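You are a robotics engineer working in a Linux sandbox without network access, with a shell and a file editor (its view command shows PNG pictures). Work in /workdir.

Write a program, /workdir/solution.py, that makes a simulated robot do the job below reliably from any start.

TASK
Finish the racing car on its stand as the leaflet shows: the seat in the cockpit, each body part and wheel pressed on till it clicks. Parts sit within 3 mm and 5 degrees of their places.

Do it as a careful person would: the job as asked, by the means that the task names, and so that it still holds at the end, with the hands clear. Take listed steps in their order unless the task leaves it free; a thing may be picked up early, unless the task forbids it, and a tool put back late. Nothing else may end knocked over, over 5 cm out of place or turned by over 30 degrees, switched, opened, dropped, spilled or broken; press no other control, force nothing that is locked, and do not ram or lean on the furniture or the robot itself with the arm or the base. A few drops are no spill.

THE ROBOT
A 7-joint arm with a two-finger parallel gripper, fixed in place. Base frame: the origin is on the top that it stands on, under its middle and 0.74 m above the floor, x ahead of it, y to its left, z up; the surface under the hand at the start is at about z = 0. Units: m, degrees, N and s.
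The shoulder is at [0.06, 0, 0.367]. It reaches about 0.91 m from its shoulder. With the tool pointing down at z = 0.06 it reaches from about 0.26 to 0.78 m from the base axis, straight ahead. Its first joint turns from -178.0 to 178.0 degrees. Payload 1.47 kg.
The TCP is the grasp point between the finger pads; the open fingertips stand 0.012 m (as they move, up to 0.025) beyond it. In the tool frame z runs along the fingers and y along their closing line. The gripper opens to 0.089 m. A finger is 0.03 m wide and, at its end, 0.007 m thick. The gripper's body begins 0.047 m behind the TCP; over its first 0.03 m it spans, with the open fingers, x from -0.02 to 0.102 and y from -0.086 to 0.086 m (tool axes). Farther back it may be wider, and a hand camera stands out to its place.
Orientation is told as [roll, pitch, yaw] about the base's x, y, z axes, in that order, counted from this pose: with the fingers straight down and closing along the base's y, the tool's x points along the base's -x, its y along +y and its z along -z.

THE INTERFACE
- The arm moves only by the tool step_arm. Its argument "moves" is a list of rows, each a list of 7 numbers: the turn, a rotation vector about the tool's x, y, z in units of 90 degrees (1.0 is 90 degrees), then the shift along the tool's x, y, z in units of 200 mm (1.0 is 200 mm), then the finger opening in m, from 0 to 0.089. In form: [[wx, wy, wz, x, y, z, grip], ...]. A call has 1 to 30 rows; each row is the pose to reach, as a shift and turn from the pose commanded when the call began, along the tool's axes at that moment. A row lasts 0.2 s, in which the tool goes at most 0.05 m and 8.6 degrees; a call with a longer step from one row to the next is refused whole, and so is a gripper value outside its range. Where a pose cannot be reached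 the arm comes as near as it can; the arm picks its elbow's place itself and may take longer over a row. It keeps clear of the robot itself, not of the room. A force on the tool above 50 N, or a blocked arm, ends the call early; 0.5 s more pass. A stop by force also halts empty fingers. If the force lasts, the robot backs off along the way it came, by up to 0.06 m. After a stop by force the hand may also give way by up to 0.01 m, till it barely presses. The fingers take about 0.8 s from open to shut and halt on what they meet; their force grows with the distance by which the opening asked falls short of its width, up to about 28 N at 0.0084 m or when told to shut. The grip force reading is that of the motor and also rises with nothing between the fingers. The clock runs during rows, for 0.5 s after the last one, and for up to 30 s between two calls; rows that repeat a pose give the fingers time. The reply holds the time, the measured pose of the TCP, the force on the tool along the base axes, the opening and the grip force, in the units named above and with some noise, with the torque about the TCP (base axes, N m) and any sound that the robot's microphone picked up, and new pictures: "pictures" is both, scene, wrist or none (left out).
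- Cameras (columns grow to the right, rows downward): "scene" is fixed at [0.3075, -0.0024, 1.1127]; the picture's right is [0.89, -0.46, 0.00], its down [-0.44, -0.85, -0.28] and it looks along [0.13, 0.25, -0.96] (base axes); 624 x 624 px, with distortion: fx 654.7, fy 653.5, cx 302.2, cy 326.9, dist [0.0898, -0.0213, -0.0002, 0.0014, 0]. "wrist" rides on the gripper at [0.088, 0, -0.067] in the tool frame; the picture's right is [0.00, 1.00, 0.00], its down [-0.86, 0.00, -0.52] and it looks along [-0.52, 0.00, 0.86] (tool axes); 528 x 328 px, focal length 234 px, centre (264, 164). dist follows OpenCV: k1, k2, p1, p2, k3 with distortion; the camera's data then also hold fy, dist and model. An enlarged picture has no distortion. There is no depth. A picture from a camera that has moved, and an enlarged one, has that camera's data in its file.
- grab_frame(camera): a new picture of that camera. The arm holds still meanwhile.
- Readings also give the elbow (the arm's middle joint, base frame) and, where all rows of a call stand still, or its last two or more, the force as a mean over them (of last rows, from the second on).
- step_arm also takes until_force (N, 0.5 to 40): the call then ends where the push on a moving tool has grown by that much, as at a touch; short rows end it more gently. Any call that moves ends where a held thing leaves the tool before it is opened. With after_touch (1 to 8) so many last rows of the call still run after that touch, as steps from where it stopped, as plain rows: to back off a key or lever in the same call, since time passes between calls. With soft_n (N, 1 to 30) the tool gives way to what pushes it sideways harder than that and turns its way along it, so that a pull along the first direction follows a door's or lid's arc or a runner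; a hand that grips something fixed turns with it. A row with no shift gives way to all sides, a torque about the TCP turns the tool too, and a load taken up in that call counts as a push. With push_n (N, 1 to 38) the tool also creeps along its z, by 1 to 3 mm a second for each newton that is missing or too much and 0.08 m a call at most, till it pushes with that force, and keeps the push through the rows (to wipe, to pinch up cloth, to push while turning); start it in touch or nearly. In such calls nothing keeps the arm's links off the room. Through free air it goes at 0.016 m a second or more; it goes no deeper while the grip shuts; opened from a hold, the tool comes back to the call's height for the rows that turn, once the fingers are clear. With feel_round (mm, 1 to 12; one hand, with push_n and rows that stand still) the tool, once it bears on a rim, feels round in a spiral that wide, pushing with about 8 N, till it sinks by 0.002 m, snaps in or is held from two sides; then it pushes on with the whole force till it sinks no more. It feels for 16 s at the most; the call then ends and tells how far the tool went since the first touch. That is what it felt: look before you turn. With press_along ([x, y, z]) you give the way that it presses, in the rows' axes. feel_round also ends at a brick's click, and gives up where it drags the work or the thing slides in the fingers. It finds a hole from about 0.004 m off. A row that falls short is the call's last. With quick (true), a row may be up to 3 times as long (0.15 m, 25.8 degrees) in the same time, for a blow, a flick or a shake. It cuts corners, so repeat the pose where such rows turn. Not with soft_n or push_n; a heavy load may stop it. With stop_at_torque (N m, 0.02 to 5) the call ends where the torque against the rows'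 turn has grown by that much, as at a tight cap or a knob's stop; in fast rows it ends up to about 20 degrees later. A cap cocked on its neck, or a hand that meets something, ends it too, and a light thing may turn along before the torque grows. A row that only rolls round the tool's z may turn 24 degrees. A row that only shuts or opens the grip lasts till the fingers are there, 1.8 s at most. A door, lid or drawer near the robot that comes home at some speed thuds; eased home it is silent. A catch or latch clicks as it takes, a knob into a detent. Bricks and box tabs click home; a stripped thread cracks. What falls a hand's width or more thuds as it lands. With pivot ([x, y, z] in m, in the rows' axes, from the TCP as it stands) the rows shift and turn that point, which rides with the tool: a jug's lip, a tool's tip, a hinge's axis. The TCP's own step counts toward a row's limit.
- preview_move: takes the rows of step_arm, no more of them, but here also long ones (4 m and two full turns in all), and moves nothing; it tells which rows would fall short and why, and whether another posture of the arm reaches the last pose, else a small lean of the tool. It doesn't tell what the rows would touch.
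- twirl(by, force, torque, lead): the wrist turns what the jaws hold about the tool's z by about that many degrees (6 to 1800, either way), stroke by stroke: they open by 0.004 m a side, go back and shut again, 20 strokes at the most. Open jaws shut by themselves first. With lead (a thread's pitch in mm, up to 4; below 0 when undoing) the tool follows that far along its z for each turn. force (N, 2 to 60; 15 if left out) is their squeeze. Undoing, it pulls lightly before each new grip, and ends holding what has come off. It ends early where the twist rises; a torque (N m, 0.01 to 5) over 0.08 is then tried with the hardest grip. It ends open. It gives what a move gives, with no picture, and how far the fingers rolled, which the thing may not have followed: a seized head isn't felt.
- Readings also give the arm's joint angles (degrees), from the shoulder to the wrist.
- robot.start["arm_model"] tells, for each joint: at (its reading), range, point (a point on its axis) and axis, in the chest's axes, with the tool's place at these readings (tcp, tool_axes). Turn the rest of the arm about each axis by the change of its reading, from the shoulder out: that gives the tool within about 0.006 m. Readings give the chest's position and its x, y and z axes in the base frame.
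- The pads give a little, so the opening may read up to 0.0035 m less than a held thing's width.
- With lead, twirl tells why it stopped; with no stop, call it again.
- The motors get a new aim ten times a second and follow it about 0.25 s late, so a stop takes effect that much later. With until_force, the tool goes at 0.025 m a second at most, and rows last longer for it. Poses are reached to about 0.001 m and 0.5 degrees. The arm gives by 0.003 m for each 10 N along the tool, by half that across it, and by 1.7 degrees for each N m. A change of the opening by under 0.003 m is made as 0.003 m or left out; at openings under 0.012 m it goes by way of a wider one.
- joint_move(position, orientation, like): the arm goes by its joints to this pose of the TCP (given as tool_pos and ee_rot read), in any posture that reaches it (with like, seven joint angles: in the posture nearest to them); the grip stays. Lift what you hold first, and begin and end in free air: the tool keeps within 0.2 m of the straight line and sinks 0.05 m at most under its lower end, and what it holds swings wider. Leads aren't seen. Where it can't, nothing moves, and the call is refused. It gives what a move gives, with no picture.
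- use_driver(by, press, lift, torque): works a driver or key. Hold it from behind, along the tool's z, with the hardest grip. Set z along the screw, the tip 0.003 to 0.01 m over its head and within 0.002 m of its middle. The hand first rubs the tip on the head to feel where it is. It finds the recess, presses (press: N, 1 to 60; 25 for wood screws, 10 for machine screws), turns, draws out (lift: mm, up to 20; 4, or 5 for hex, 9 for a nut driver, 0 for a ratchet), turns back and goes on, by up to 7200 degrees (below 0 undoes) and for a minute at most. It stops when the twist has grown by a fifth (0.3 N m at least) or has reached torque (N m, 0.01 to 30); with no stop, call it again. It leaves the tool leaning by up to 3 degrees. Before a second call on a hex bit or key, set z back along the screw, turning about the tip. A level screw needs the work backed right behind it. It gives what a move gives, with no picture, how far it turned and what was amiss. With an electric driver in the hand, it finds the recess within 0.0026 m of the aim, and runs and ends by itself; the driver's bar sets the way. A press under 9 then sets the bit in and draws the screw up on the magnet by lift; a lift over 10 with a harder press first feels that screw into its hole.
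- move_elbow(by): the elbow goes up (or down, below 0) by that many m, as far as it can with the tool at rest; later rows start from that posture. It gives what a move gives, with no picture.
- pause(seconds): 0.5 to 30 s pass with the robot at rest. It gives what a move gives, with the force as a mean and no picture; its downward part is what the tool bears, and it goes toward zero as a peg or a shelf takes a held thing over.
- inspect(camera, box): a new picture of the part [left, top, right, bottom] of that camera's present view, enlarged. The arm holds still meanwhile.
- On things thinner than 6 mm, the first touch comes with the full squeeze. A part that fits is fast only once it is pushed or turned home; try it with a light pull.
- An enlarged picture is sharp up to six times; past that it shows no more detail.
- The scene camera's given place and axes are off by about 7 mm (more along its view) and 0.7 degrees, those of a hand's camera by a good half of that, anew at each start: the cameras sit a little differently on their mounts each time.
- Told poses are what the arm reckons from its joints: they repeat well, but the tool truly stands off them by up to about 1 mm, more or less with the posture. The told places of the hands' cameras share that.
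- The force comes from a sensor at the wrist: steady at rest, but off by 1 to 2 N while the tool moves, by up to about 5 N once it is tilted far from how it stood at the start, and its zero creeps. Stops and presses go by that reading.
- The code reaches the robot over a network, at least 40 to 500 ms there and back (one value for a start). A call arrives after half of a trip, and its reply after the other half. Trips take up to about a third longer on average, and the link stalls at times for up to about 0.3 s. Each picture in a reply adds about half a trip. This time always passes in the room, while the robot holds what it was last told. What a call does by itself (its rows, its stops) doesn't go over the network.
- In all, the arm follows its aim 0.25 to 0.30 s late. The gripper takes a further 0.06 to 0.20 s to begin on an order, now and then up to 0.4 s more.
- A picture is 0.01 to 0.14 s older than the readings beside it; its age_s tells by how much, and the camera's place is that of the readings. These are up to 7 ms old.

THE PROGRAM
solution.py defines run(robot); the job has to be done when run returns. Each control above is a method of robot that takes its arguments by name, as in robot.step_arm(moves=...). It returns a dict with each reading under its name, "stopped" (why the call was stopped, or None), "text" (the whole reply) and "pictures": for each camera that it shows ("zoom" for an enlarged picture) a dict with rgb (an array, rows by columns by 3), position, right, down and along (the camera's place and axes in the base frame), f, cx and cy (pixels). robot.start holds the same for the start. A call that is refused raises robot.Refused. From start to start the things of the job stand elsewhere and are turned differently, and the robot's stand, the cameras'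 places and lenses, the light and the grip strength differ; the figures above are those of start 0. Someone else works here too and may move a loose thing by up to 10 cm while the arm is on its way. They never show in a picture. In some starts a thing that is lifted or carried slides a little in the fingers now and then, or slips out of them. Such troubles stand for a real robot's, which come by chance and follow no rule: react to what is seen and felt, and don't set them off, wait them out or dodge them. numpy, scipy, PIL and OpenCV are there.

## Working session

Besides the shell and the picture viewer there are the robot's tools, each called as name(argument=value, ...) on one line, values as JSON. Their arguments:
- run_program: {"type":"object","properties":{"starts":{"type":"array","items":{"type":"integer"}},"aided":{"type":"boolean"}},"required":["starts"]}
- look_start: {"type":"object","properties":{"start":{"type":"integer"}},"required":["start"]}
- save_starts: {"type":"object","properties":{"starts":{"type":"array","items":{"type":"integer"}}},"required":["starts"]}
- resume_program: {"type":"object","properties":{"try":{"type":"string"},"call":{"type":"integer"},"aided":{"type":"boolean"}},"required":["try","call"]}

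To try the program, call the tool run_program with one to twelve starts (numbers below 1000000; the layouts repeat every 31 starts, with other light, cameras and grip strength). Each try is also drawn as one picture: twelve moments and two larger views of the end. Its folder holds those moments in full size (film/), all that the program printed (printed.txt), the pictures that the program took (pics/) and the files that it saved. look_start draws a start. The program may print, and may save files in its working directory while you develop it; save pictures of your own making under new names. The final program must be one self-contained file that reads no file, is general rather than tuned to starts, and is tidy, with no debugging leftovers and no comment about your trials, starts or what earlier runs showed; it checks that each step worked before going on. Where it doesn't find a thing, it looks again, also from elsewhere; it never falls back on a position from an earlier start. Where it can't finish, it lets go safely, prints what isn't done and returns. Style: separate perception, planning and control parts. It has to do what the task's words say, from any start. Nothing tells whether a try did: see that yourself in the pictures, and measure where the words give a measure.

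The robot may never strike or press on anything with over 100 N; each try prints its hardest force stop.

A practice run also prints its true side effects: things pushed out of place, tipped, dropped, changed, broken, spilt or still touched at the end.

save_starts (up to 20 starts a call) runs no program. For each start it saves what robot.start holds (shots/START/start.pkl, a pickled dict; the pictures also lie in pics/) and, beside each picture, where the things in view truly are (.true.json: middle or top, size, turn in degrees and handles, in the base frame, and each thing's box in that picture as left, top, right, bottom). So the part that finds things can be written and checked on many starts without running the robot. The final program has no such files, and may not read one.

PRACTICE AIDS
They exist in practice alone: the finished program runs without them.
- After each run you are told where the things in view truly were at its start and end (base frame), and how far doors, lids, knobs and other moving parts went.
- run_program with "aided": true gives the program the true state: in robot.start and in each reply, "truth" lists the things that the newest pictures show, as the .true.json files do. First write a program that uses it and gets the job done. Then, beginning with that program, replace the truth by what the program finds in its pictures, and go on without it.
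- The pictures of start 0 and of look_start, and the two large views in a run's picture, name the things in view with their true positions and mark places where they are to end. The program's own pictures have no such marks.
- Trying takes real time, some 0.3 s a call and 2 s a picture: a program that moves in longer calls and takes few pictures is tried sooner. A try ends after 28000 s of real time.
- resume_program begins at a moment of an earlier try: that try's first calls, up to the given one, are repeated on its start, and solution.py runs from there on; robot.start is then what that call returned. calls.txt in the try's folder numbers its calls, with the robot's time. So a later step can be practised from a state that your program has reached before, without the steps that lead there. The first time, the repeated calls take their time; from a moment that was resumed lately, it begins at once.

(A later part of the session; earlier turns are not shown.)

View /workdir/v/a.png

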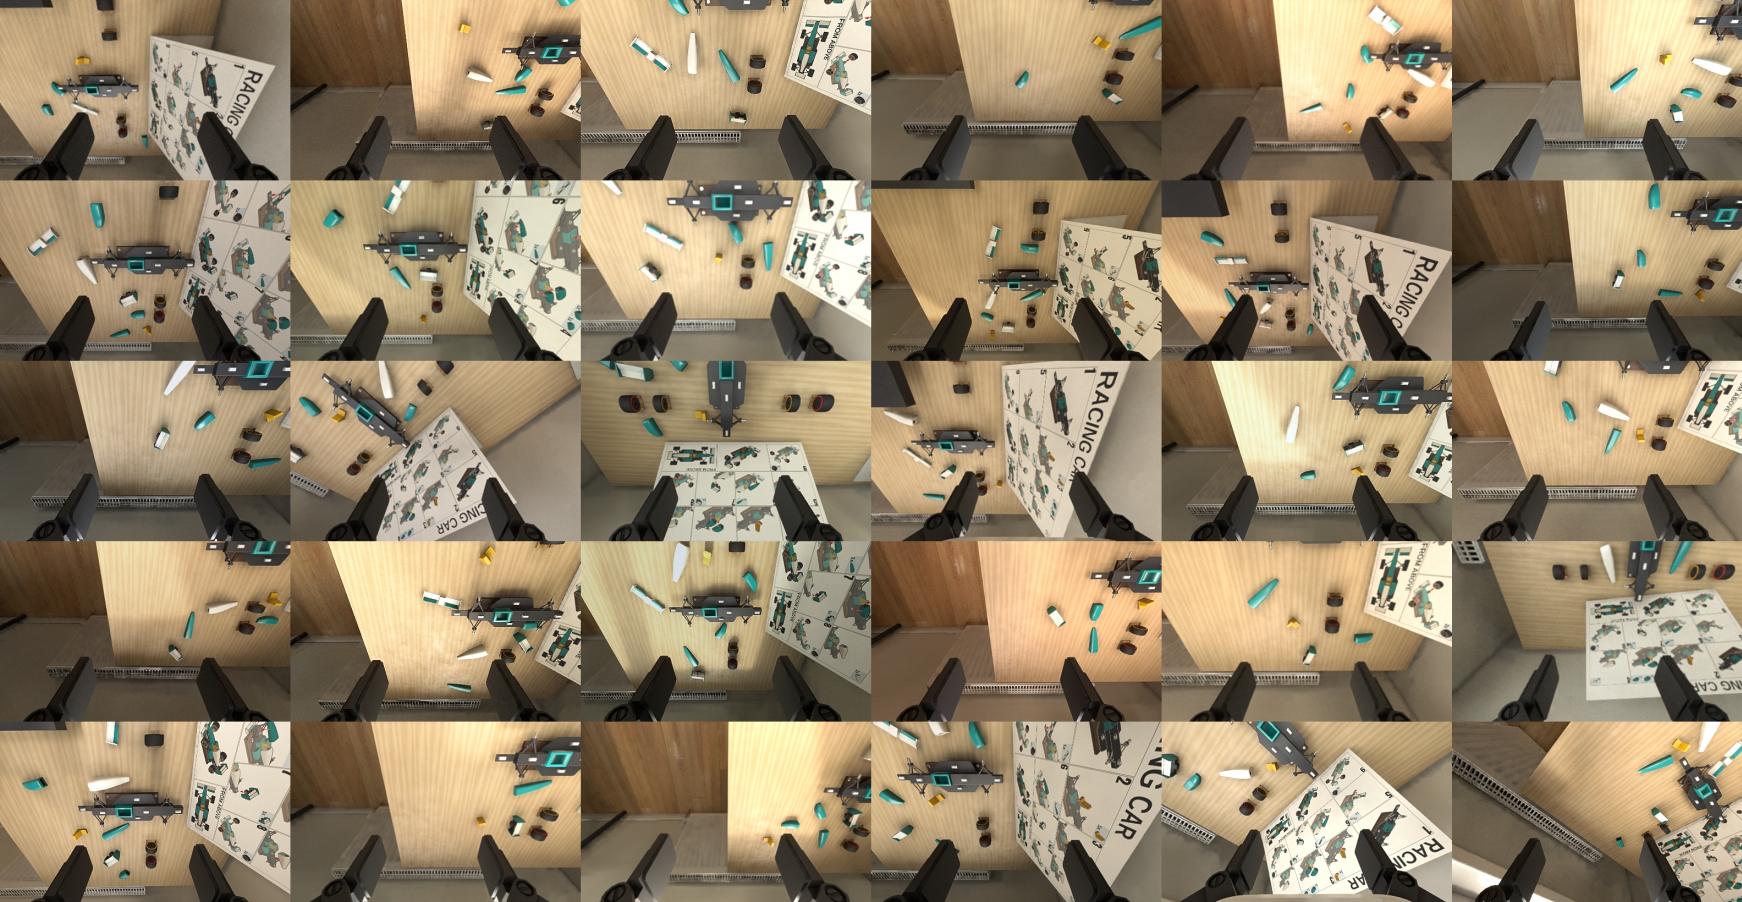

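```bash
cd /workdir && ls -la . src dev runs && cat src/10_geometry.py src/20_shapes.py
```

```text
.:
total 60
drwxr-xr-x  9 agent agent  4096 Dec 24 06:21 .
drwxr-xr-x 22 root  root   4096 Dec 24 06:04 ..
drwxr-xr-x  2 agent agent  4096 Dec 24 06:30 dev
drwxr-xr-x  2 agent agent  4096 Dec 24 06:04 pics
drwxr-xr-x  9 agent agent  4096 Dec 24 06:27 runs
drwxr-xr-x 33 agent agent  4096 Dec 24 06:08 shots
-rw-r--r--  1 agent agent 22460 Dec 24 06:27 solution.py
drwxr-xr-x  2 agent agent  4096 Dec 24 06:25 src
drwxr-xr-x  3 agent agent  4096 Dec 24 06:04 start0
drwxr-xr-x  2 agent agent  4096 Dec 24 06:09 v

dev:
total 104
drwxr-xr-x 2 agent agent 4096 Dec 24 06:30 .
drwxr-xr-x 9 agent agent 4096 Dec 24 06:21 ..
-rw-r--r-- 1 agent agent 4627 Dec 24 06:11 base.py
-rw-r--r-- 1 agent agent 2439 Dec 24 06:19 cal0.py
-rw-r--r-- 1 agent agent  176 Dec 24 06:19 cal17.npy
-rw-r--r-- 1 agent agent  176 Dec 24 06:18 cal25.npy
-rw-r--r-- 1 agent agent 1691 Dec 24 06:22 chassis.pkl
-rw-r--r-- 1 agent agent  532 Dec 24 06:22 cowl.pkl
-rw-r--r-- 1 agent agent 2489 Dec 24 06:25 exp_head.py
-rw-r--r-- 1 agent agent 2648 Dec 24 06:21 fit_chassis.py
-rw-r--r-- 1 agent agent 2310 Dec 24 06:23 fit_more.py
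-rw-r--r-- 1 agent agent 3969 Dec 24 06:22 fit_parts.py
-rw-r--r-- 1 agent agent  660 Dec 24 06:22 foil.pkl
-rw-r--r-- 1 agent agent 1925 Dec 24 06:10 layouts.py
-rw-r--r-- 1 agent agent 3179 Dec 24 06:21 lib.py
-rw-r--r-- 1 agent agent 1912 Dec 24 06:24 m2.py
-rw-r--r-- 1 agent agent  742 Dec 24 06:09 mont.py
-rw-r--r-- 1 agent agent  484 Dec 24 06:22 nose.pkl
-rw-r--r-- 1 agent agent 1067 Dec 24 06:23 overlay_scene.py
-rw-r--r-- 1 agent agent  604 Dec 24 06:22 pod.pkl
-rw-r--r-- 1 agent agent  217 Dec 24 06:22 rtyre.pkl
-rw-r--r-- 1 agent agent  315 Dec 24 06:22 seat.pkl
-rw-r--r-- 1 agent agent  811 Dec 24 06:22 spoiler.pkl
-rw-r--r-- 1 agent agent 2096 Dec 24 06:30 tints.py
-rw-r--r-- 1 agent agent  217 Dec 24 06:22 ytyre.pkl

runs:
total 36
drwxr-xr-x 9 agent agent 4096 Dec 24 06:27 .
drwxr-xr-x 9 agent agent 4096 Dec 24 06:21 ..
drwxr-xr-x 3 agent agent 4096 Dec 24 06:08 003_start8
drwxr-xr-x 4 agent agent 4096 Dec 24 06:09 004_start25
drwxr-xr-x 4 agent agent 4096 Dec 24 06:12 005_start25
drwxr-xr-x 4 agent agent 4096 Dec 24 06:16 006_start17
drwxr-xr-x 4 agent agent 4096 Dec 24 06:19 007_start17
drwxr-xr-x 4 agent agent 4096 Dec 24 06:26 008_start25
drwxr-xr-x 4 agent agent 4096 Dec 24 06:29 009_start25

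src:
total 36
drwxr-xr-x 2 agent agent 4096 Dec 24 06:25 .
drwxr-xr-x 9 agent agent 4096 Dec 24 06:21 ..
-rw-r--r-- 1 agent agent 4274 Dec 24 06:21 10_geometry.py
-rw-r--r-- 1 agent agent 4646 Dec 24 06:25 20_shapes.py
-rw-r--r-- 1 agent agent 7401 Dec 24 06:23 30_edges.py
-rw-r--r-- 1 agent agent 2334 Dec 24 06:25 60_arm.py
import itertools
import math

import cv2
import numpy as np
from scipy.spatial import ConvexHull

MM = 0.001
EX, EY, EZ = np.eye(3)


# ======================================================================
# Geometry: poses are 4 x 4 matrices, things are unions of convex solids
# ======================================================================

def pose(rotation=np.eye(3), position=(0.0, 0.0, 0.0)):
    matrix = np.eye(4)
    matrix[:3, :3], matrix[:3, 3] = rotation, position
    return matrix


def shift(*xyz):
    return pose(position=xyz[0] if len(xyz) == 1 else xyz)


def rotation(vector):
    return cv2.Rodrigues(np.array(vector, float))[0]


def rotation_vector(matrix):
    return cv2.Rodrigues(np.ascontiguousarray(matrix[:3, :3]))[0].ravel()


def turn(axis, degrees):
    return pose(rotation(np.asarray(axis) * math.radians(degrees)))


def nudge(six):
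    """The pose for three shifts followed by a rotation vector."""
    return pose(rotation(six[3:6]), six[:3])


def inverse(matrix):
    return pose(matrix[:3, :3].T, -matrix[:3, :3].T @ matrix[:3, 3])


def carry(matrix, points):
    return np.asarray(points) @ matrix[:3, :3].T + matrix[:3, 3]


def heading(matrix):
    """Degrees by which a pose's y axis is turned about the vertical."""
    return math.degrees(math.atan2(-matrix[0, 1], matrix[1, 1]))


def apart(first, second):
    """Distance (m) and angle (degrees) between two poses."""
    step = inverse(first) @ second
    return np.linalg.norm(step[:3, 3]), math.degrees(np.linalg.norm(rotation_vector(step)))


def wrap(degrees):
    return (degrees + 180.0) % 360.0 - 180.0


class Solid:
    """A convex piece, given by points in mm. Its outline is matched to pictures unless it is plain."""

    def __init__(self, stuff, points, plain=False):
        self.stuff, self.plain = stuff, plain
        self.points = np.array(points, float) * MM
        hull = ConvexHull(self.points)
        self.faces = hull.simplices
        self.planes = np.unique(hull.equations.round(7), axis=0)
        self.middle = (self.points.min(0) + self.points.max(0)) / 2
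        self.radius = np.linalg.norm(self.points - self.middle, axis=1).max()

    def hit(self, eye, rays):
        """How far each ray from the eye runs till it enters the solid; infinite where it misses."""
        gaps = self.planes[:, :3] @ eye + self.planes[:, 3]
        rates = rays @ self.planes[:, :3].T
        rates[np.abs(rates) < 1e-9] = 1e-9
        runs = -gaps / rates
        enter = np.where(rates < 0, runs, 0.0).max(1)
        leave = np.where(rates > 0, runs, np.inf).min(1)
        return np.where(enter < leave, enter, np.inf)

    def clearance(self, points):
        """A lower bound on the distance of each point from the solid; negative inside."""
        return (points @ self.planes[:, :3].T + self.planes[:, 3]).max(1)


def corners(x, y, z, bevel=0.0):
    """Corner points of a box with these ranges, its edges cut by the bevel."""
    if not bevel:
        return list(itertools.product(x, y, z))
    inner = [(low + bevel, high - bevel) for low, high in (x, y, z)]
    return corners(x, *inner[1:]) + corners(inner[0], y, inner[2]) + corners(*inner[:2], z)


def prism(x, outline):
    """Points of an outline in y and z, drawn out over a range of x."""
    return [(side, y, z) for side in x for y, z in outline]


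def lathe(y, z, profile, sides=20):
    """Points of a round piece along x through (y, z); the profile lists (x, radius)."""
    angles = np.arange(sides) * 2 * math.pi / sides
    return [(x, y + r * math.cos(a), z + r * math.sin(a)) for x, r in profile for a in angles]


def loft(stations, squareness):
    """Points of a shell on a flat foot; the stations list (y, left, right, height)."""
    angles = np.radians([0, 6, 18, 32, 45, 58, 72, 84, 90])
    arch = np.c_[np.cos(angles), np.sin(angles)].clip(0) ** (2 / squareness)
    arch = np.r_[arch, arch[:-1] * [-1, 1]]
    return [((left + right) / 2 + (right - left) / 2 * across, y, height * up)
            for y, left, right, height in stations for across, up in arch]


def mirrored(points):
    return [(-x, y, z) for x, y, z in points]


def both_sides(stuff, points, plain=False):
    return [Solid(stuff, points, plain), Solid(stuff, mirrored(points), plain)]


# ======================================================================
# The kit, in mm. The car's nose points along -y; parts stand on z = 0
# ======================================================================

def span(half, middle=0.0):
    return middle - half, middle + half


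def stud(x, y, z):
    return (corners(span(3, x), span(7, y), (z, z + 4.9)) + corners(span(1.5, x), span(5.5, y), (z + 6.4,)))


def axle(y, collar):
    """Collar, stub and wishbones on both sides; the collar's outer face stands at x = collar."""
    wishbones = corners((10,), span(19, y), (33, 48)) + corners((collar - 5,), span(3, y), span(3, AXLE_HEIGHT))
    return (both_sides("dark", lathe(y, AXLE_HEIGHT, [(collar - 4.75, 5.9), (collar, 5.9)]))
            + both_sides("steel", lathe(y, AXLE_HEIGHT, [(collar, 2.9), (collar + 12.3, 2.9)], 8), plain=True)
            + both_sides("dark", wishbones, plain=True))


def tyre(ring, half):
    return ([Solid("dark", lathe(0, 0, [(-half, 18.4), (2 - half, 20.9), (half - 2, 20.9), (half, 18.4)], 32))]
            + both_sides(ring, lathe(0, 0, [(half - 0.1, 18.05), (half + 0.05, 18.05)], 24))
            + both_sides("dark", lathe(0, 0, [(half - 0.1, 15.25), (half + 0.1, 15.25)], 24)))


def symmetric_loft(stations, squareness):
    return loft([(y, -half, half, height) for y, half, height in stations], squareness)


AXLE_HEIGHT = 49.6
FRONT_AXLE, REAR_AXLE = -82.7, 93.3
FLOOR_PLAN = [(16, -50.6), (41.9, -20.7), (41.9, 57.2), (16, 69.1)]
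CHASSIS = [
    Solid("dark", corners(span(7.9), (-144.6, -100), (29.0, 32.7), 0.4)),
    Solid("dark", corners(span(11.85), (-102.5, -38.8), (31.0, 49.5), 1.1)),
    Solid("dark", corners(span(14.8), (5.4, 113.0), (30.7, 49.3), 1.1)),
    Solid("dark", corners(span(9.9), (110, 139.15), (33.5, 49.3), 1.1)),
    Solid("dark", [(side * x, y, z) for x, y in FLOOR_PLAN for side in (-1, 1) for z in (30.7, 33.25)]),
    Solid("brown", corners(span(33.9), (-73.7, 76.0), (0, 9.1), 0.4)),
    Solid("teal", corners(span(15), (-38.8, -32.15), (33.25, 55.5), 0.9)),
    Solid("teal", corners(span(15), (0.55, 5.4), (33.25, 55.5), 0.9)),
    Solid("teal", corners(span(14), (-37, 4), (33.25, 36.0)), plain=True),
    *both_sides("teal", corners((10.4, 15), (-38.8, 5.4), (33.25, 55.5), 0.9)),
    *[Solid("white", stud(*at)) for at in [(0, -130.8, 32.7), (0, -72.75, 49.5), (0, 41.3, 49.3), (0, 125.25, 49.3),
                                           (28.55, 17.3, 33.25), (-28.55, 17.3, 33.25)]],
    *axle(FRONT_AXLE, 39.9),
    *axle(REAR_AXLE, 35.9),
]
SEAT = [
    Solid("yellow", corners(span(9.9), span(15.85), (0, 8.85), 0.9)),
    Solid("yellow", prism(span(9), [(0.15, 8.5), (15.85, 8.5), (15.9, 34.8), (15, 35.7), (9.7, 35.7), (8.8, 34.8)])
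          + prism(span(9.9), [(1.05, 8.5), (14.95, 8.5), (15, 34.8), (9.7, 34.8)])),
]
POD = loft([(y, -12.8, outer, height) for y, outer, height in [
    (-28.4, 10.9, 20.1), (-25.4, 12.15, 22.5), (-19.3, 12.6, 23.05), (-8.1, 12.65, 22.6), (2, 12.6, 21.75),
    (10.15, 10.7, 19.3), (18.3, 7.5, 15.9), (28.4, -0.1, 9.45)]], 4.7)
NOSE = symmetric_loft([(-50.3, 4.3, 4.5), (-44.3, 6.1, 6.9), (-34.2, 7.85, 9.8), (-20.1, 9.5, 12.85), (0, 11.1, 15.7),
                       (25.2, 12.5, 17.4), (50.3, 13.6, 17.85)], 4.9)
COWL = symmetric_loft([(-50.45, 13.15, 32.9), (-46.4, 14.15, 35.2), (-38.4, 14.7, 35.2), (-26.2, 14.65, 33.0),
                       (-12.1, 14.55, 29.4), (5, 12.9, 23.05), (28.3, 9.85, 14.3), (50.45, 6.05, 6.9)], 4.2)
AEROFOIL = [
    Solid("white", corners(span(8), (-9.6, 12.3), (0, 13), 0.7)),
    *both_sides("white", prism((8, 49.9), [(-13.3, 0.65), (-13.3, 1.65), (3.35, 3.6), (3.35, 2.1)])),
    *both_sides("teal", prism((13.1, 49.9), [(3.4, 4.65), (3.4, 3.45), (12.8, 9.3), (12.8, 10.5)])),
    *both_sides("white", prism((49.9, 52.3), [(-14.45, 0), (14, 0), (14.2, 14.8), (-2.2, 13.2), (-14.45, 6.1)])),
]
SPOILER = [
    *both_sides("teal", prism((26.1, 28.25), [(-7, 0), (9.5, 0), (13.55, 19), (13.6, 40.7), (-13.1, 38.7), (-13.1, 20.2)])),
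    Solid("white", prism(span(26.1), [(-11.15, 28.85), (-11.15, 28.5), (1.45, 31.65), (1.45, 32.0)])),
    Solid("white", prism(span(26.1), [(1.9, 33.15), (1.9, 32.8), (12.55, 38.75), (12.55, 39.1)])),
    Solid("dark", corners(span(7.9), (-12.05, 9.5), (0, 9.9), 0.6)),
    Solid("dark", corners(span(26.1), (-6.7, 8.2), (9.1, 9.8))),
]
SHAPES = {
    "seat": SEAT, "right pod": [Solid("teal", POD)], "left pod": [Solid("teal", mirrored(POD))],
    "cowl": [Solid("white", COWL)], "aerofoil": AEROFOIL, "nose": [Solid("teal", NOSE)], "spoiler": SPOILER,
    "front wheel": tyre("yellow", 10.5), "rear wheel": tyre("red", 13.5),
}
```

```bash
cd /workdir && cat src/30_edges.py src/60_arm.py dev/lib.py dev/exp_head.py dev/tints.py dev/layouts.py dev/mont.py
```

```text
# ======================================================================
# Perception: colours, outlines and fitting a shape to pictures
# ======================================================================

TINTS = {
    "wood": (0.00, 0.00, 0.00),
    "white": (0.10, -0.14, 0.24),
    "teal": (-0.35, -1.05, 0.30),
    "yellow": (-0.15, 0.12, -0.95),
    "red": (-1.00, 0.75, 0.15),
    "dark": (-0.90, -0.16, 0.30),
    "brown": (-0.90, 0.08, 0.18),
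    "steel": (-0.15, -0.13, 0.22),
}
TINT_SPREAD = np.array([0.45, 0.10, 0.10])
STUFFS = list(TINTS)
TINT_TABLE = np.array([TINTS[stuff] for stuff in STUFFS])


def log_colours(rgb):
    """Brightness, redness and blueness on a log scale."""
    red, green, blue = np.moveaxis(np.log(rgb + 15.0), -1, 0)
    return np.stack([green, red - green, blue - green], -1)


class View:
    """A picture with its camera. The mount is the camera's true pose in its told pose."""

    def __init__(self, picture, wood, mount=np.eye(4)):
        self.rgb = picture["rgb"].astype(np.float32)
        self.f, self.centre = picture["f"], np.array([picture["cx"], picture["cy"]])
        self.size = np.array(self.rgb.shape[1::-1])
        axes = np.column_stack([picture["right"], picture["down"], picture["along"]])
        left, _, right = np.linalg.svd(axes)
        self.told = pose(left @ right, picture["position"])
        self.camera = self.told @ mount
        self.tints = (log_colours(cv2.GaussianBlur(self.rgb, (0, 0), 0.7)) - wood).astype(np.float32)

    def pixels(self, seen):
        """Where points in the camera's axes fall in the picture."""
        return seen[..., :2] / np.maximum(seen[..., 2:], 1e-3) * self.f + self.centre

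    def project(self, points):
        return self.pixels(carry(inverse(self.camera), points))

    def rays(self, pixels):
        """Directions through pixels, in the camera's axes, with a depth of one."""
        return np.c_[(pixels - self.centre) / self.f, np.ones(len(pixels))]

    def onto_level(self, pixels, height):
        rays = self.rays(pixels) @ self.camera[:3, :3].T
        runs = (height - self.camera[2, 3]) / np.minimum(rays[:, 2:], -1e-3)
        return self.camera[:3, 3] + rays * runs

    def holds(self, pixels, margin=0):
        return ((pixels > margin) & (pixels < self.size - margin)).all(-1)

    def sample(self, layer, pixels):
        grid = (pixels - 0.5).astype(np.float32)
        return cv2.remap(layer, grid[..., 0], grid[..., 1], cv2.INTER_LINEAR, borderMode=cv2.BORDER_REPLICATE)


def first_hits(rays, bodies):
    """Depth, stuff and body number of what each camera ray meets first; bodies are (solids, pose in the camera)."""
    depth, stuff, owner = np.full(len(rays), np.inf), np.zeros(len(rays), int), np.full(len(rays), -1)
    units = rays / np.linalg.norm(rays, axis=1, keepdims=True)
    for number, (solids, seen) in enumerate(bodies):
        eye, local = inverse(seen)[:3, 3], rays @ seen[:3, :3]
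        middles = carry(seen, [solid.middle for solid in solids])
        misses = (middles ** 2).sum(1)[:, None] - (middles @ units.T).clip(0) ** 2
        for solid, miss in zip(solids, misses):
            near = np.flatnonzero(miss < solid.radius ** 2)
            if len(near):
                runs = solid.hit(eye, local[near])
                first = runs < depth[near]
                chosen = near[first]
                depth[chosen], stuff[chosen], owner[chosen] = runs[first], STUFFS.index(solid.stuff), number
    return depth, stuff, owner


class Outline:
    """Points on the visible borders between a shape's stuffs and what lies beside them."""

    def __init__(self, view, solids, seen, others, spacing):
        points, normals, stuffs, self.origins = [np.zeros((0, 3))], [np.zeros((0, 2))], [], []
        for number, solid in enumerate(solids):
            ahead = carry(seen, solid.points)
            if solid.plain or ahead[:, 2].min() < 0.01:
                continue
            flat = view.pixels(ahead)
            ring = cv2.convexHull(flat.astype(np.float32), returnPoints=False).ravel()
            follow = np.roll(ring, -1)
            sides = flat[follow] - flat[ring]
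            lengths = np.linalg.norm(sides, axis=1) + 1e-9
            ends = np.cumsum(lengths)
            stops = np.arange(spacing / 2, ends[-1], spacing)
            side = np.searchsorted(ends, stops)
            share = 1 - (ends[side] - stops) / lengths[side]
            first, second = solid.points[ring[side]], solid.points[follow[side]]
            points.append(first + share[:, None] * (second - first))
            normals.append(sides[side, ::-1] * [1, -1] / lengths[side, None])
            stuffs += [STUFFS.index(solid.stuff)] * len(side)
            self.origins += zip([number] * len(side), ring[side], follow[side], share)
        self.points, self.normals = np.concatenate(points), np.concatenate(normals)
        self.inner = self.outer = np.array(stuffs, int)
        self.origins = np.array(self.origins).reshape(-1, 4)
        self.pixels = view.pixels(carry(seen, self.points))
        self.keep(view.holds(self.pixels, 3))
        rays = view.rays(np.r_[self.pixels - self.normals, self.pixels + 2 * self.normals])
        depth, stuff, owner = (part.reshape(2, -1) for part in first_hits(rays, [(solids, seen)] + others))
        own_depth = carry(seen, self.points)[:, 2]
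        self.outer = stuff[1]
        self.keep((owner[0] == 0) & (stuff[0] == self.inner) & (stuff[1] != self.inner)
                  & (depth[1] > own_depth - 3 * MM - 4 * own_depth / view.f))

    def keep(self, chosen):
        for name in ("points", "normals", "pixels", "inner", "outer", "origins"):
            setattr(self, name, getattr(self, name)[chosen])

    def match(self, view, reach):
        """Looks across the outline for the change of stuff; sets each point's offset (px) and strength."""
        self.offsets = self.strengths = np.zeros(len(self.points))
        if not len(self.points):
            return self
        reach = int(math.ceil(reach))
        span = int(np.clip(reach // 3, 3, 8))
        steps = np.arange(-reach - span, reach + span) + 0.5
        lines = self.pixels[:, None] + self.normals[:, None] * steps[:, None]
        along = self.normals[:, None, ::-1] * [1, -1]
        tints, rgb = (sum(view.sample(layer, lines + k * along) for k in (-1.2, 0, 1.2)) / 3
                      for layer in (view.tints, view.rgb))
        change = TINT_TABLE[self.inner] - TINT_TABLE[self.outer]
        weights = change / TINT_SPREAD ** 2
        weights /= (weights * change).sum(1, keepdims=True)
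        inside = ((tints - TINT_TABLE[self.outer][:, None]) * weights[:, None]).sum(2).clip(-0.3, 1.3)
        sums = np.c_[np.zeros(len(inside)), np.cumsum(inside, 1)]
        at = np.arange(span, span + 2 * reach + 1)
        falls = sum((2 * sums[:, at] - sums[:, at - k] - sums[:, at + k]) / k for k in (2, span)) / 2
        best = (falls * (1 - 0.4 * np.linspace(-1, 1, len(at)) ** 2)).argmax(1)
        rows = np.arange(len(best))
        window = rgb[rows[:, None], at[best][:, None] + np.arange(-3, 3)]
        slopes = (np.diff(window, axis=1) * (window[:, -1:] - window[:, :1])).sum(2).clip(1e-6) ** 2
        self.offsets = best - reach + slopes @ np.arange(-2, 3) / slopes.sum(1)
        self.strengths = (falls[rows, best] / 0.6).clip(0, 1) * view.holds(lines[rows, at[best]], 3)
        return self


# ======================================================================
# Control: the arm
# ======================================================================

POINTING_DOWN = np.diag([-1.0, 1.0, -1.0])
FULL_OPENING = 0.089


def tool_pose(position, angles):
    roll, pitch, yaw = angles
    return shift(position) @ turn(EZ, yaw) @ turn(EY, pitch) @ turn(EX, roll) @ pose(POINTING_DOWN)


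def tool_angles(tool):
    axes = tool[:3, :3] @ POINTING_DOWN
    return np.degrees([math.atan2(axes[2, 1], axes[2, 2]), -math.asin(axes[2, 0]), math.atan2(axes[1, 0], axes[0, 0])])


def fingertip(opening):
    """How far the fingertips stand beyond the TCP; the fingers swing on links."""
    return math.sqrt(0.055 ** 2 - (opening / 2 - 0.009) ** 2) - 0.030


class Arm:
    def __init__(self, robot):
        self.robot = robot
        self.grip = FULL_OPENING
        self.read(robot.start)

    def read(self, reply):
        self.reply = reply
        self.tool = tool_pose(reply["tool_pos"], reply["ee_rot"])
        self.joints = np.array(reply["joint angles"], float)
        self.force = np.array(reply["force"], float)
        self.opening = reply["gripper_width"]

    def row(self, target):
        step = inverse(self.tool) @ target
        return [*(rotation_vector(step) / (math.pi / 2)).tolist(), *(step[:3, 3] / 0.2).tolist(), float(self.grip)]

    def rows_to(self, target, speed):
        distance, angle = apart(self.tool, target)
        count = int(min(30, max(1, math.ceil(distance / (0.2 * speed)), math.ceil(angle / 8))))
        *motion, grip = self.row(target)
        return [[value * k / count for value in motion] + [grip] for k in range(1, count + 1)]

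    def step(self, rows, **options):
        self.read(self.robot.step_arm(moves=rows, **options))

    def go(self, target, speed=0.2, **options):
        self.step(self.rows_to(target, speed), **options)

    def still(self, rows=2, **options):
        self.step([[0.0] * 6 + [float(self.grip)]] * rows, **options)

    def set_grip(self, opening):
        self.grip = min(opening, FULL_OPENING)
        self.still()

    def swing(self, target, joints):
        self.read(self.robot.joint_move(position=target[:3, 3].tolist(), orientation=tool_angles(target).tolist(),
                                        like=np.asarray(joints).tolist()))
import glob,pickle,sys,os,numpy as np,cv2
np.set_printoptions(precision=3,suppress=True,linewidth=200)
for f in sorted(glob.glob('/workdir/src/*.py')):
    exec(compile(open(f).read(),f,'exec'))
from mont import mont
def wood_of(rgb):
    L=log_colours(cv2.GaussianBlur(rgb.astype(np.float32),(0,0),1.5)).reshape(-1,3)
    m=(L[:,1]-L[:,2]>0.33)&(L[:,1]-L[:,2]<0.9)&(L[:,0]>4.6)
    return np.median(L[m],0)
def draw(view,outs,scale=1):
    im=cv2.resize(view.rgb.astype(np.uint8),None,fx=scale,fy=scale,interpolation=cv2.INTER_CUBIC)
    for o in outs:
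        for p,n,d,s in zip(o.pixels,o.normals,o.offsets,o.strengths):
            a=tuple(int(v*16) for v in p*scale-0.5); b=tuple(int(v*16) for v in (p+n*d)*scale-0.5)
            if s>0.3: cv2.line(im,a,b,(0,0,255),1,8,4)
            cv2.circle(im,a,12,(255,0,0) if s>0.3 else (255,0,255),-1,8,4)
    return im
def shapefit(build,P,views,place,x0,xsig,others=lambda v,x:[],reaches=(20,14,10,6,4,4,3),sig=3.0,fixed=(),spacing=5,vsig=0.0004,reg=None):
    """build(P)->solids; place(x,view)->body pose in camera; per-view shifts are free with prior vsig"""
    keys=[k for k in P if k not in fixed]; P=dict(P); P0=dict(P); x=np.array(x0,float); nv=len(views); sh=np.zeros((nv,3)); nk=len(keys); nx=len(x)
    for reach in reaches:
        S=build(P); dS=[]
        for k in keys:
            Q=dict(P); Q[k]+=0.01; dS.append([(a.points-b.points)/0.01 for a,b in zip(build(Q),S)])
        offs=np.r_[0,np.cumsum([len(s.points) for s in S])]; dV=np.array([np.concatenate(d) for d in dS]).reshape(nk,offs[-1],3)
        Js=[];rs=[];ws=[];outs=[]
        for i,v in enumerate(views):
            seen=shift(sh[i])@place(x,v); o=Outline(v,S,seen,others(v,x),spacing).match(v,reach); outs.append(o)
            if not len(o.points): continue
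            C=carry(seen,o.points); g=np.c_[o.normals*v.f/C[:,2:],-(o.normals*C[:,:2]).sum(1)*v.f/C[:,2]**2]
            J=np.zeros((len(C),nk+nx+3*nv)); n,a,b=o.origins[:,:3].astype(int).T; t=o.origins[:,3:]
            dP=dV[:,offs[n]+a]*(1-t)+dV[:,offs[n]+b]*t; J[:,:nk]=np.einsum('knj,nj->nk',dP,g@seen[:3,:3])
            for j in range(nx):
                y=x.copy(); y[j]+=1e-6; J[:,nk+j]=((carry(shift(sh[i])@place(y,v),o.points)-C)*g).sum(1)/1e-6
            J[:,nk+nx+3*i:nk+nx+3*i+3]=g; Js.append(J); rs.append(o.offsets); ws.append(o.strengths**2)
        J=np.vstack(Js); r=np.concatenate(rs); w=np.concatenate(ws)
        prior=np.r_[np.full(nk,sig),xsig,np.full(3*nv,vsig)]; cur=np.r_[[P[k]-P0[k] for k in keys],x-x0,sh.ravel()]
        d=np.zeros(J.shape[1]); c=max(0.6,reach/4)
        for it in range(6):
            W=w/(1+((r-J@d)/c)**2)/ (c*2)**2
            H=J.T@(J*W[:,None])+np.diag(1/prior**2); d=np.linalg.solve(H,J.T@(W*r)-cur/prior**2)
        for k,e in zip(keys,d): P[k]+=e
        x+=d[nk:nk+nx]; sh+=d[nk+nx:].reshape(-1,3)
        print('reach',reach,'n',len(r),'med',np.median(abs(r[w>0.3])).round(2),'strong',(w>0.3).mean().round(2))
    sd=np.sqrt(np.diag(np.linalg.inv(H)))
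    print(', '.join(f'{k}={P[k]:.2f}'+(f'(?{s:.1f})' if s>0.25 else '') for k,s in zip(keys,sd)))
    print('x',x*1000,'view shifts rms',sh.std(0)*1000)
    return P,x,outs,sh

import pickle
from scipy.spatial.transform import Rotation as Rot
class Kin:
    def __init__(s, start):
        m = start['arm_model']; s.at = np.array(m['at']); s.lim = np.array(m['range']); 
        C = np.array(start['chest axes']).T; c = np.array(start['chest position'])
        s.pt = np.array(m['point']) @ C.T + c; s.ax = np.array(m['axis']) @ C.T; s.ax /= np.linalg.norm(s.ax, axis=1)[:, None]
        s.tcp = C @ np.array(m['tcp']) + c; s.R0 = C @ np.array(m['tool_axes']).T
    def fk(s, q):
        R = np.eye(3); t = np.zeros(3); P = []; A = []
        for i in range(7):
            P.append(R @ s.pt[i] + t); A.append(R @ s.ax[i])
            Q = cv2.Rodrigues(s.ax[i] * np.radians(q[i] - s.at[i]))[0]
            t = t + R @ (s.pt[i] - Q @ s.pt[i]); R = R @ Q
        return R @ s.tcp + t, R @ s.R0, np.array(P), np.array(A)
    def ik(s, p, R, q0=None):
        if q0 is None:
            az = np.degrees(np.arctan2(p[1], p[0] - 0.06)); yaw = np.degrees(np.arctan2(-R[0,1], R[1,1]))
            q0 = [az, 10, 0, 110, 0, 70, (az - yaw) % 360 - 180]
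        q = np.array(q0, float)
        for it in range(60):
            p1, R1, P, A = s.fk(q)
            e = np.r_[p - p1, 0.3 * cv2.Rodrigues(R @ R1.T)[0].ravel()]
            J = np.vstack([np.cross(A, p1 - P).T, 0.3 * A.T])
            Ji = J.T @ np.linalg.inv(J @ J.T + 1e-4 * np.eye(6))
            z = np.zeros(7); z[2] = -np.radians(q[2]) * 0.5 * (it < 40)
            dq = Ji @ e + (np.eye(7) - Ji @ J) @ z
            dq *= min(1, 0.4 / max(1e-9, np.abs(dq).max()))
            q = q + np.degrees(dq); q[6] = (q[6] + 180) % 360 - 180
            q = np.clip(q, s.lim[:, 0], s.lim[:, 1])
        return q, np.linalg.norm(e)
def keep(rep, name):
    for c, pic in rep['pictures'].items(): pickle.dump(dict(pic, tool=A.tool, width=A.opening), open(name+'.pkl','wb'))
def jgo(T):
    q,e=K.ik(T[:3,3],T[:3,:3])
    if e>0.002: print('no ik',T[:3,3],e); return False
    A.swing(T,q); return True
def err(T):
    d=T@inverse(A.tool); return np.round((T[:3,3]-A.tool[:3,3])*1000,2), np.round(np.degrees(rotation_vector(d)),2)
def grasp_pose(P, at, closing, width, flip):
    return P@shift(np.array(at)*MM+[0,0,fingertip(width*MM-0.002)])@turn(EZ,closing+180*flip)@pose(POINTING_DOWN)
GR={'racing seat':((0,9,23),90,20),'right side pod':((4,0,2),0,57),'left side pod':((-4,0,2),0,57),'engine cowl':((0,-22,10),90,29),'front aerofoil':((0,1.4,4.5),0,22),'nose cone':((0,8,2),90,25),'tail spoiler':((0,0,14),90,56.5)}
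from lib import *
from layouts import things
NAMES={'racing seat':'seat','right side pod':'right pod','left side pod':'left pod','engine cowl':'cowl','front aerofoil':'aerofoil','nose cone':'nose','tail spoiler':'spoiler','yellow-ringed slick tyre':'front wheel','red-ringed slick tyre':'rear wheel'}
def tpose(t): return shift(*t['centre'][:2],0.024 if 'tyre' in t['name'] else 0)@turn(EZ,t['yaw'])
def labels(v,bodies,step=1):
    u,w=np.meshgrid(np.arange(0,528,step)+.5,np.arange(0,328,step)+.5); px=np.c_[u.ravel(),w.ravel()]
    d,s,o=first_hits(v.rays(px),[(S,inverse(v.camera)@T) for S,T in bodies]); return s.reshape(u.shape)
if __name__=='__main__':
    acc={}
    def add(v,bodies,er,step=1):
        L=labels(v,bodies,step)
        for k,n in enumerate(STUFFS):
            m=cv2.erode((L==k).astype(np.uint8),np.ones((er,er)))>0
            if k==0: m&=(v.tints[::step,::step,0]>-0.6)
            if m.sum()>5:
                x=v.tints[::step,::step][m]; acc.setdefault(n,[]).append(x[np.random.randint(len(x),size=200)])
    ws=[];tiles=[]
    for s in range(31):
        p=pickle.load(open(f'../shots/{s}/start.pkl','rb'))['pictures']['wrist']; w=wood_of(p['rgb']); ws.append(w); v=View(p,w); tiles.append(p['rgb'])
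        add(v,[(SHAPES[NAMES[t['name']]],tpose(t)) for t in things(s) if t['name'] in NAMES],5)
    print(np.array(ws).T.round(2))
    def rep():
        for n,x in acc.items():
            x=np.concatenate(x); print(n,len(x)//200,*[np.percentile(x[:,k],[5,25,50,75,95]).round(2) for k in range(3)])
    rep(); acc={}
    P,x=pickle.load(open('chassis.pkl','rb')); MOUNT=nudge(x[:6]); CAR=shift(.32+x[6],.265+x[7],0)@turn(EZ,np.degrees(x[8]))
    B=[(SHAPES[NAMES[t['name']]],tpose(t)) for t in things(17) if t['name'] in NAMES]+[(CHASSIS,CAR)]; ws=[]
    for f in sorted(glob.glob('../runs/006_start17/p*_z.pkl')+glob.glob('../runs/007_start17/c*_z*.pkl'))[::2]:
        p=pickle.load(open(f,'rb')); w=wood_of(p['rgb']); ws.append(w); add(View(p,w,MOUNT),B,3,2)
    rep(); print(np.percentile(ws,[0,10,50,90,100],axis=0))
    mont(tiles[:30],6,'../v/a.png',0.55)
import pickle,json,numpy as np,cv2
def things(s):
    T={}
    for c in ('scene','wrist'):
        for t in json.load(open(f'/workdir/shots/{s}/pics/000_{c}.true.json'))['things']:
            T[(t['name'],tuple(t['centre']))]=t
    return list(T.values())
if __name__=='__main__':
    tiles=[]
    for s in range(31):
        T=things(s); im=np.full((330,330,3),255,np.uint8)
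        ty=[t for t in T if 'tyre' in t['name']]; c=np.mean([t['centre'][:2] for t in ty],0); a=np.radians(ty[0]['yaw'])
        Rw=np.array([[np.cos(a),np.sin(a)],[-np.sin(a),np.cos(a)]])
        def px(p):
            q=Rw@(np.array(p[:2])-c); return (int(165+q[0]*380),int(95-q[1]*380))
        out=[]
        for t in T:
            r=np.hypot(t['centre'][0]-0.06,t['centre'][1])
            if (r>0.69 or r<0.24) and 'leaf' not in t['name']: out.append(f"{t['name'].split()[-2][:5]}{t['name'].split()[-1][:4]} {r:.3f}")
            y=np.radians(t['yaw']); R=np.array([[np.cos(y),-np.sin(y)],[np.sin(y),np.cos(y)]]); sx,sy=t['size'][:2]
            if 'tyre' in t['name']: sx,sy=t['size'][2],t['size'][0]
            P=[px(np.array(t['centre'][:2])+R@np.array([i*sx/2,j*sy/2])) for i,j in((1,1),(1,-1),(-1,-1),(-1,1))]
            col={'seat':(0,160,255),'cowl':(150,150,150),'tyre':(0,0,0),'pod':(160,160,0),'cone':(0,160,0),'aerofoil':(255,0,255),'spoiler':(0,0,255)}.get(t['name'].split()[-1],(255,0,0))
            cv2.polylines(im,[np.array(P)],True,col,1)
        cv2.circle(im,px([0.06,0]),4,(0,0,0),-1); cv2.circle(im,px([0.06,0]),int(0.716*380),(200,200,200),1); cv2.circle(im,px([0.06,0]),int(0.2*380),(200,200,200),1)
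        cv2.line(im,(165,95-int(0.085*380)),(165,95+int(0.2*380)),(0,0,0),3)
        cv2.putText(im,str(s),(5,20),0,0.6,(0,0,0)); cv2.rectangle(im,(0,0),(329,329),(0,0,0)); tiles.append(im[...,::-1])
        print(s,np.round(c,3),ty[0]['yaw'],out)
    from mont import mont
    mont(tiles,7,'/workdir/v/a.png',0.8)
import sys,pickle,numpy as np,cv2
def load(f):
    if f.endswith('.pkl'): return pickle.load(open(f,'rb'))['rgb']
    return cv2.imread(f)[...,::-1]
def mont(ims,cols,out,scale=1):
    h=max(i.shape[0] for i in ims); w=max(i.shape[1] for i in ims)
    rows=(len(ims)+cols-1)//cols
    W=np.zeros((rows*h,cols*w,3),np.uint8)
    for k,i in enumerate(ims):
        if i.ndim==2: i=np.dstack([i]*3)
        W[(k//cols)*h:(k//cols)*h+i.shape[0],(k%cols)*w:(k%cols)*w+i.shape[1]]=i
    if scale!=1: W=cv2.resize(W,None,fx=scale,fy=scale,interpolation=cv2.INTER_AREA if scale<1 else cv2.INTER_CUBIC)
    cv2.imwrite(out,W[...,::-1])
if __name__=='__main__':
    mont([load(f) for f in sys.argv[4:]],int(sys.argv[2]),sys.argv[1],float(sys.argv[3]))
```

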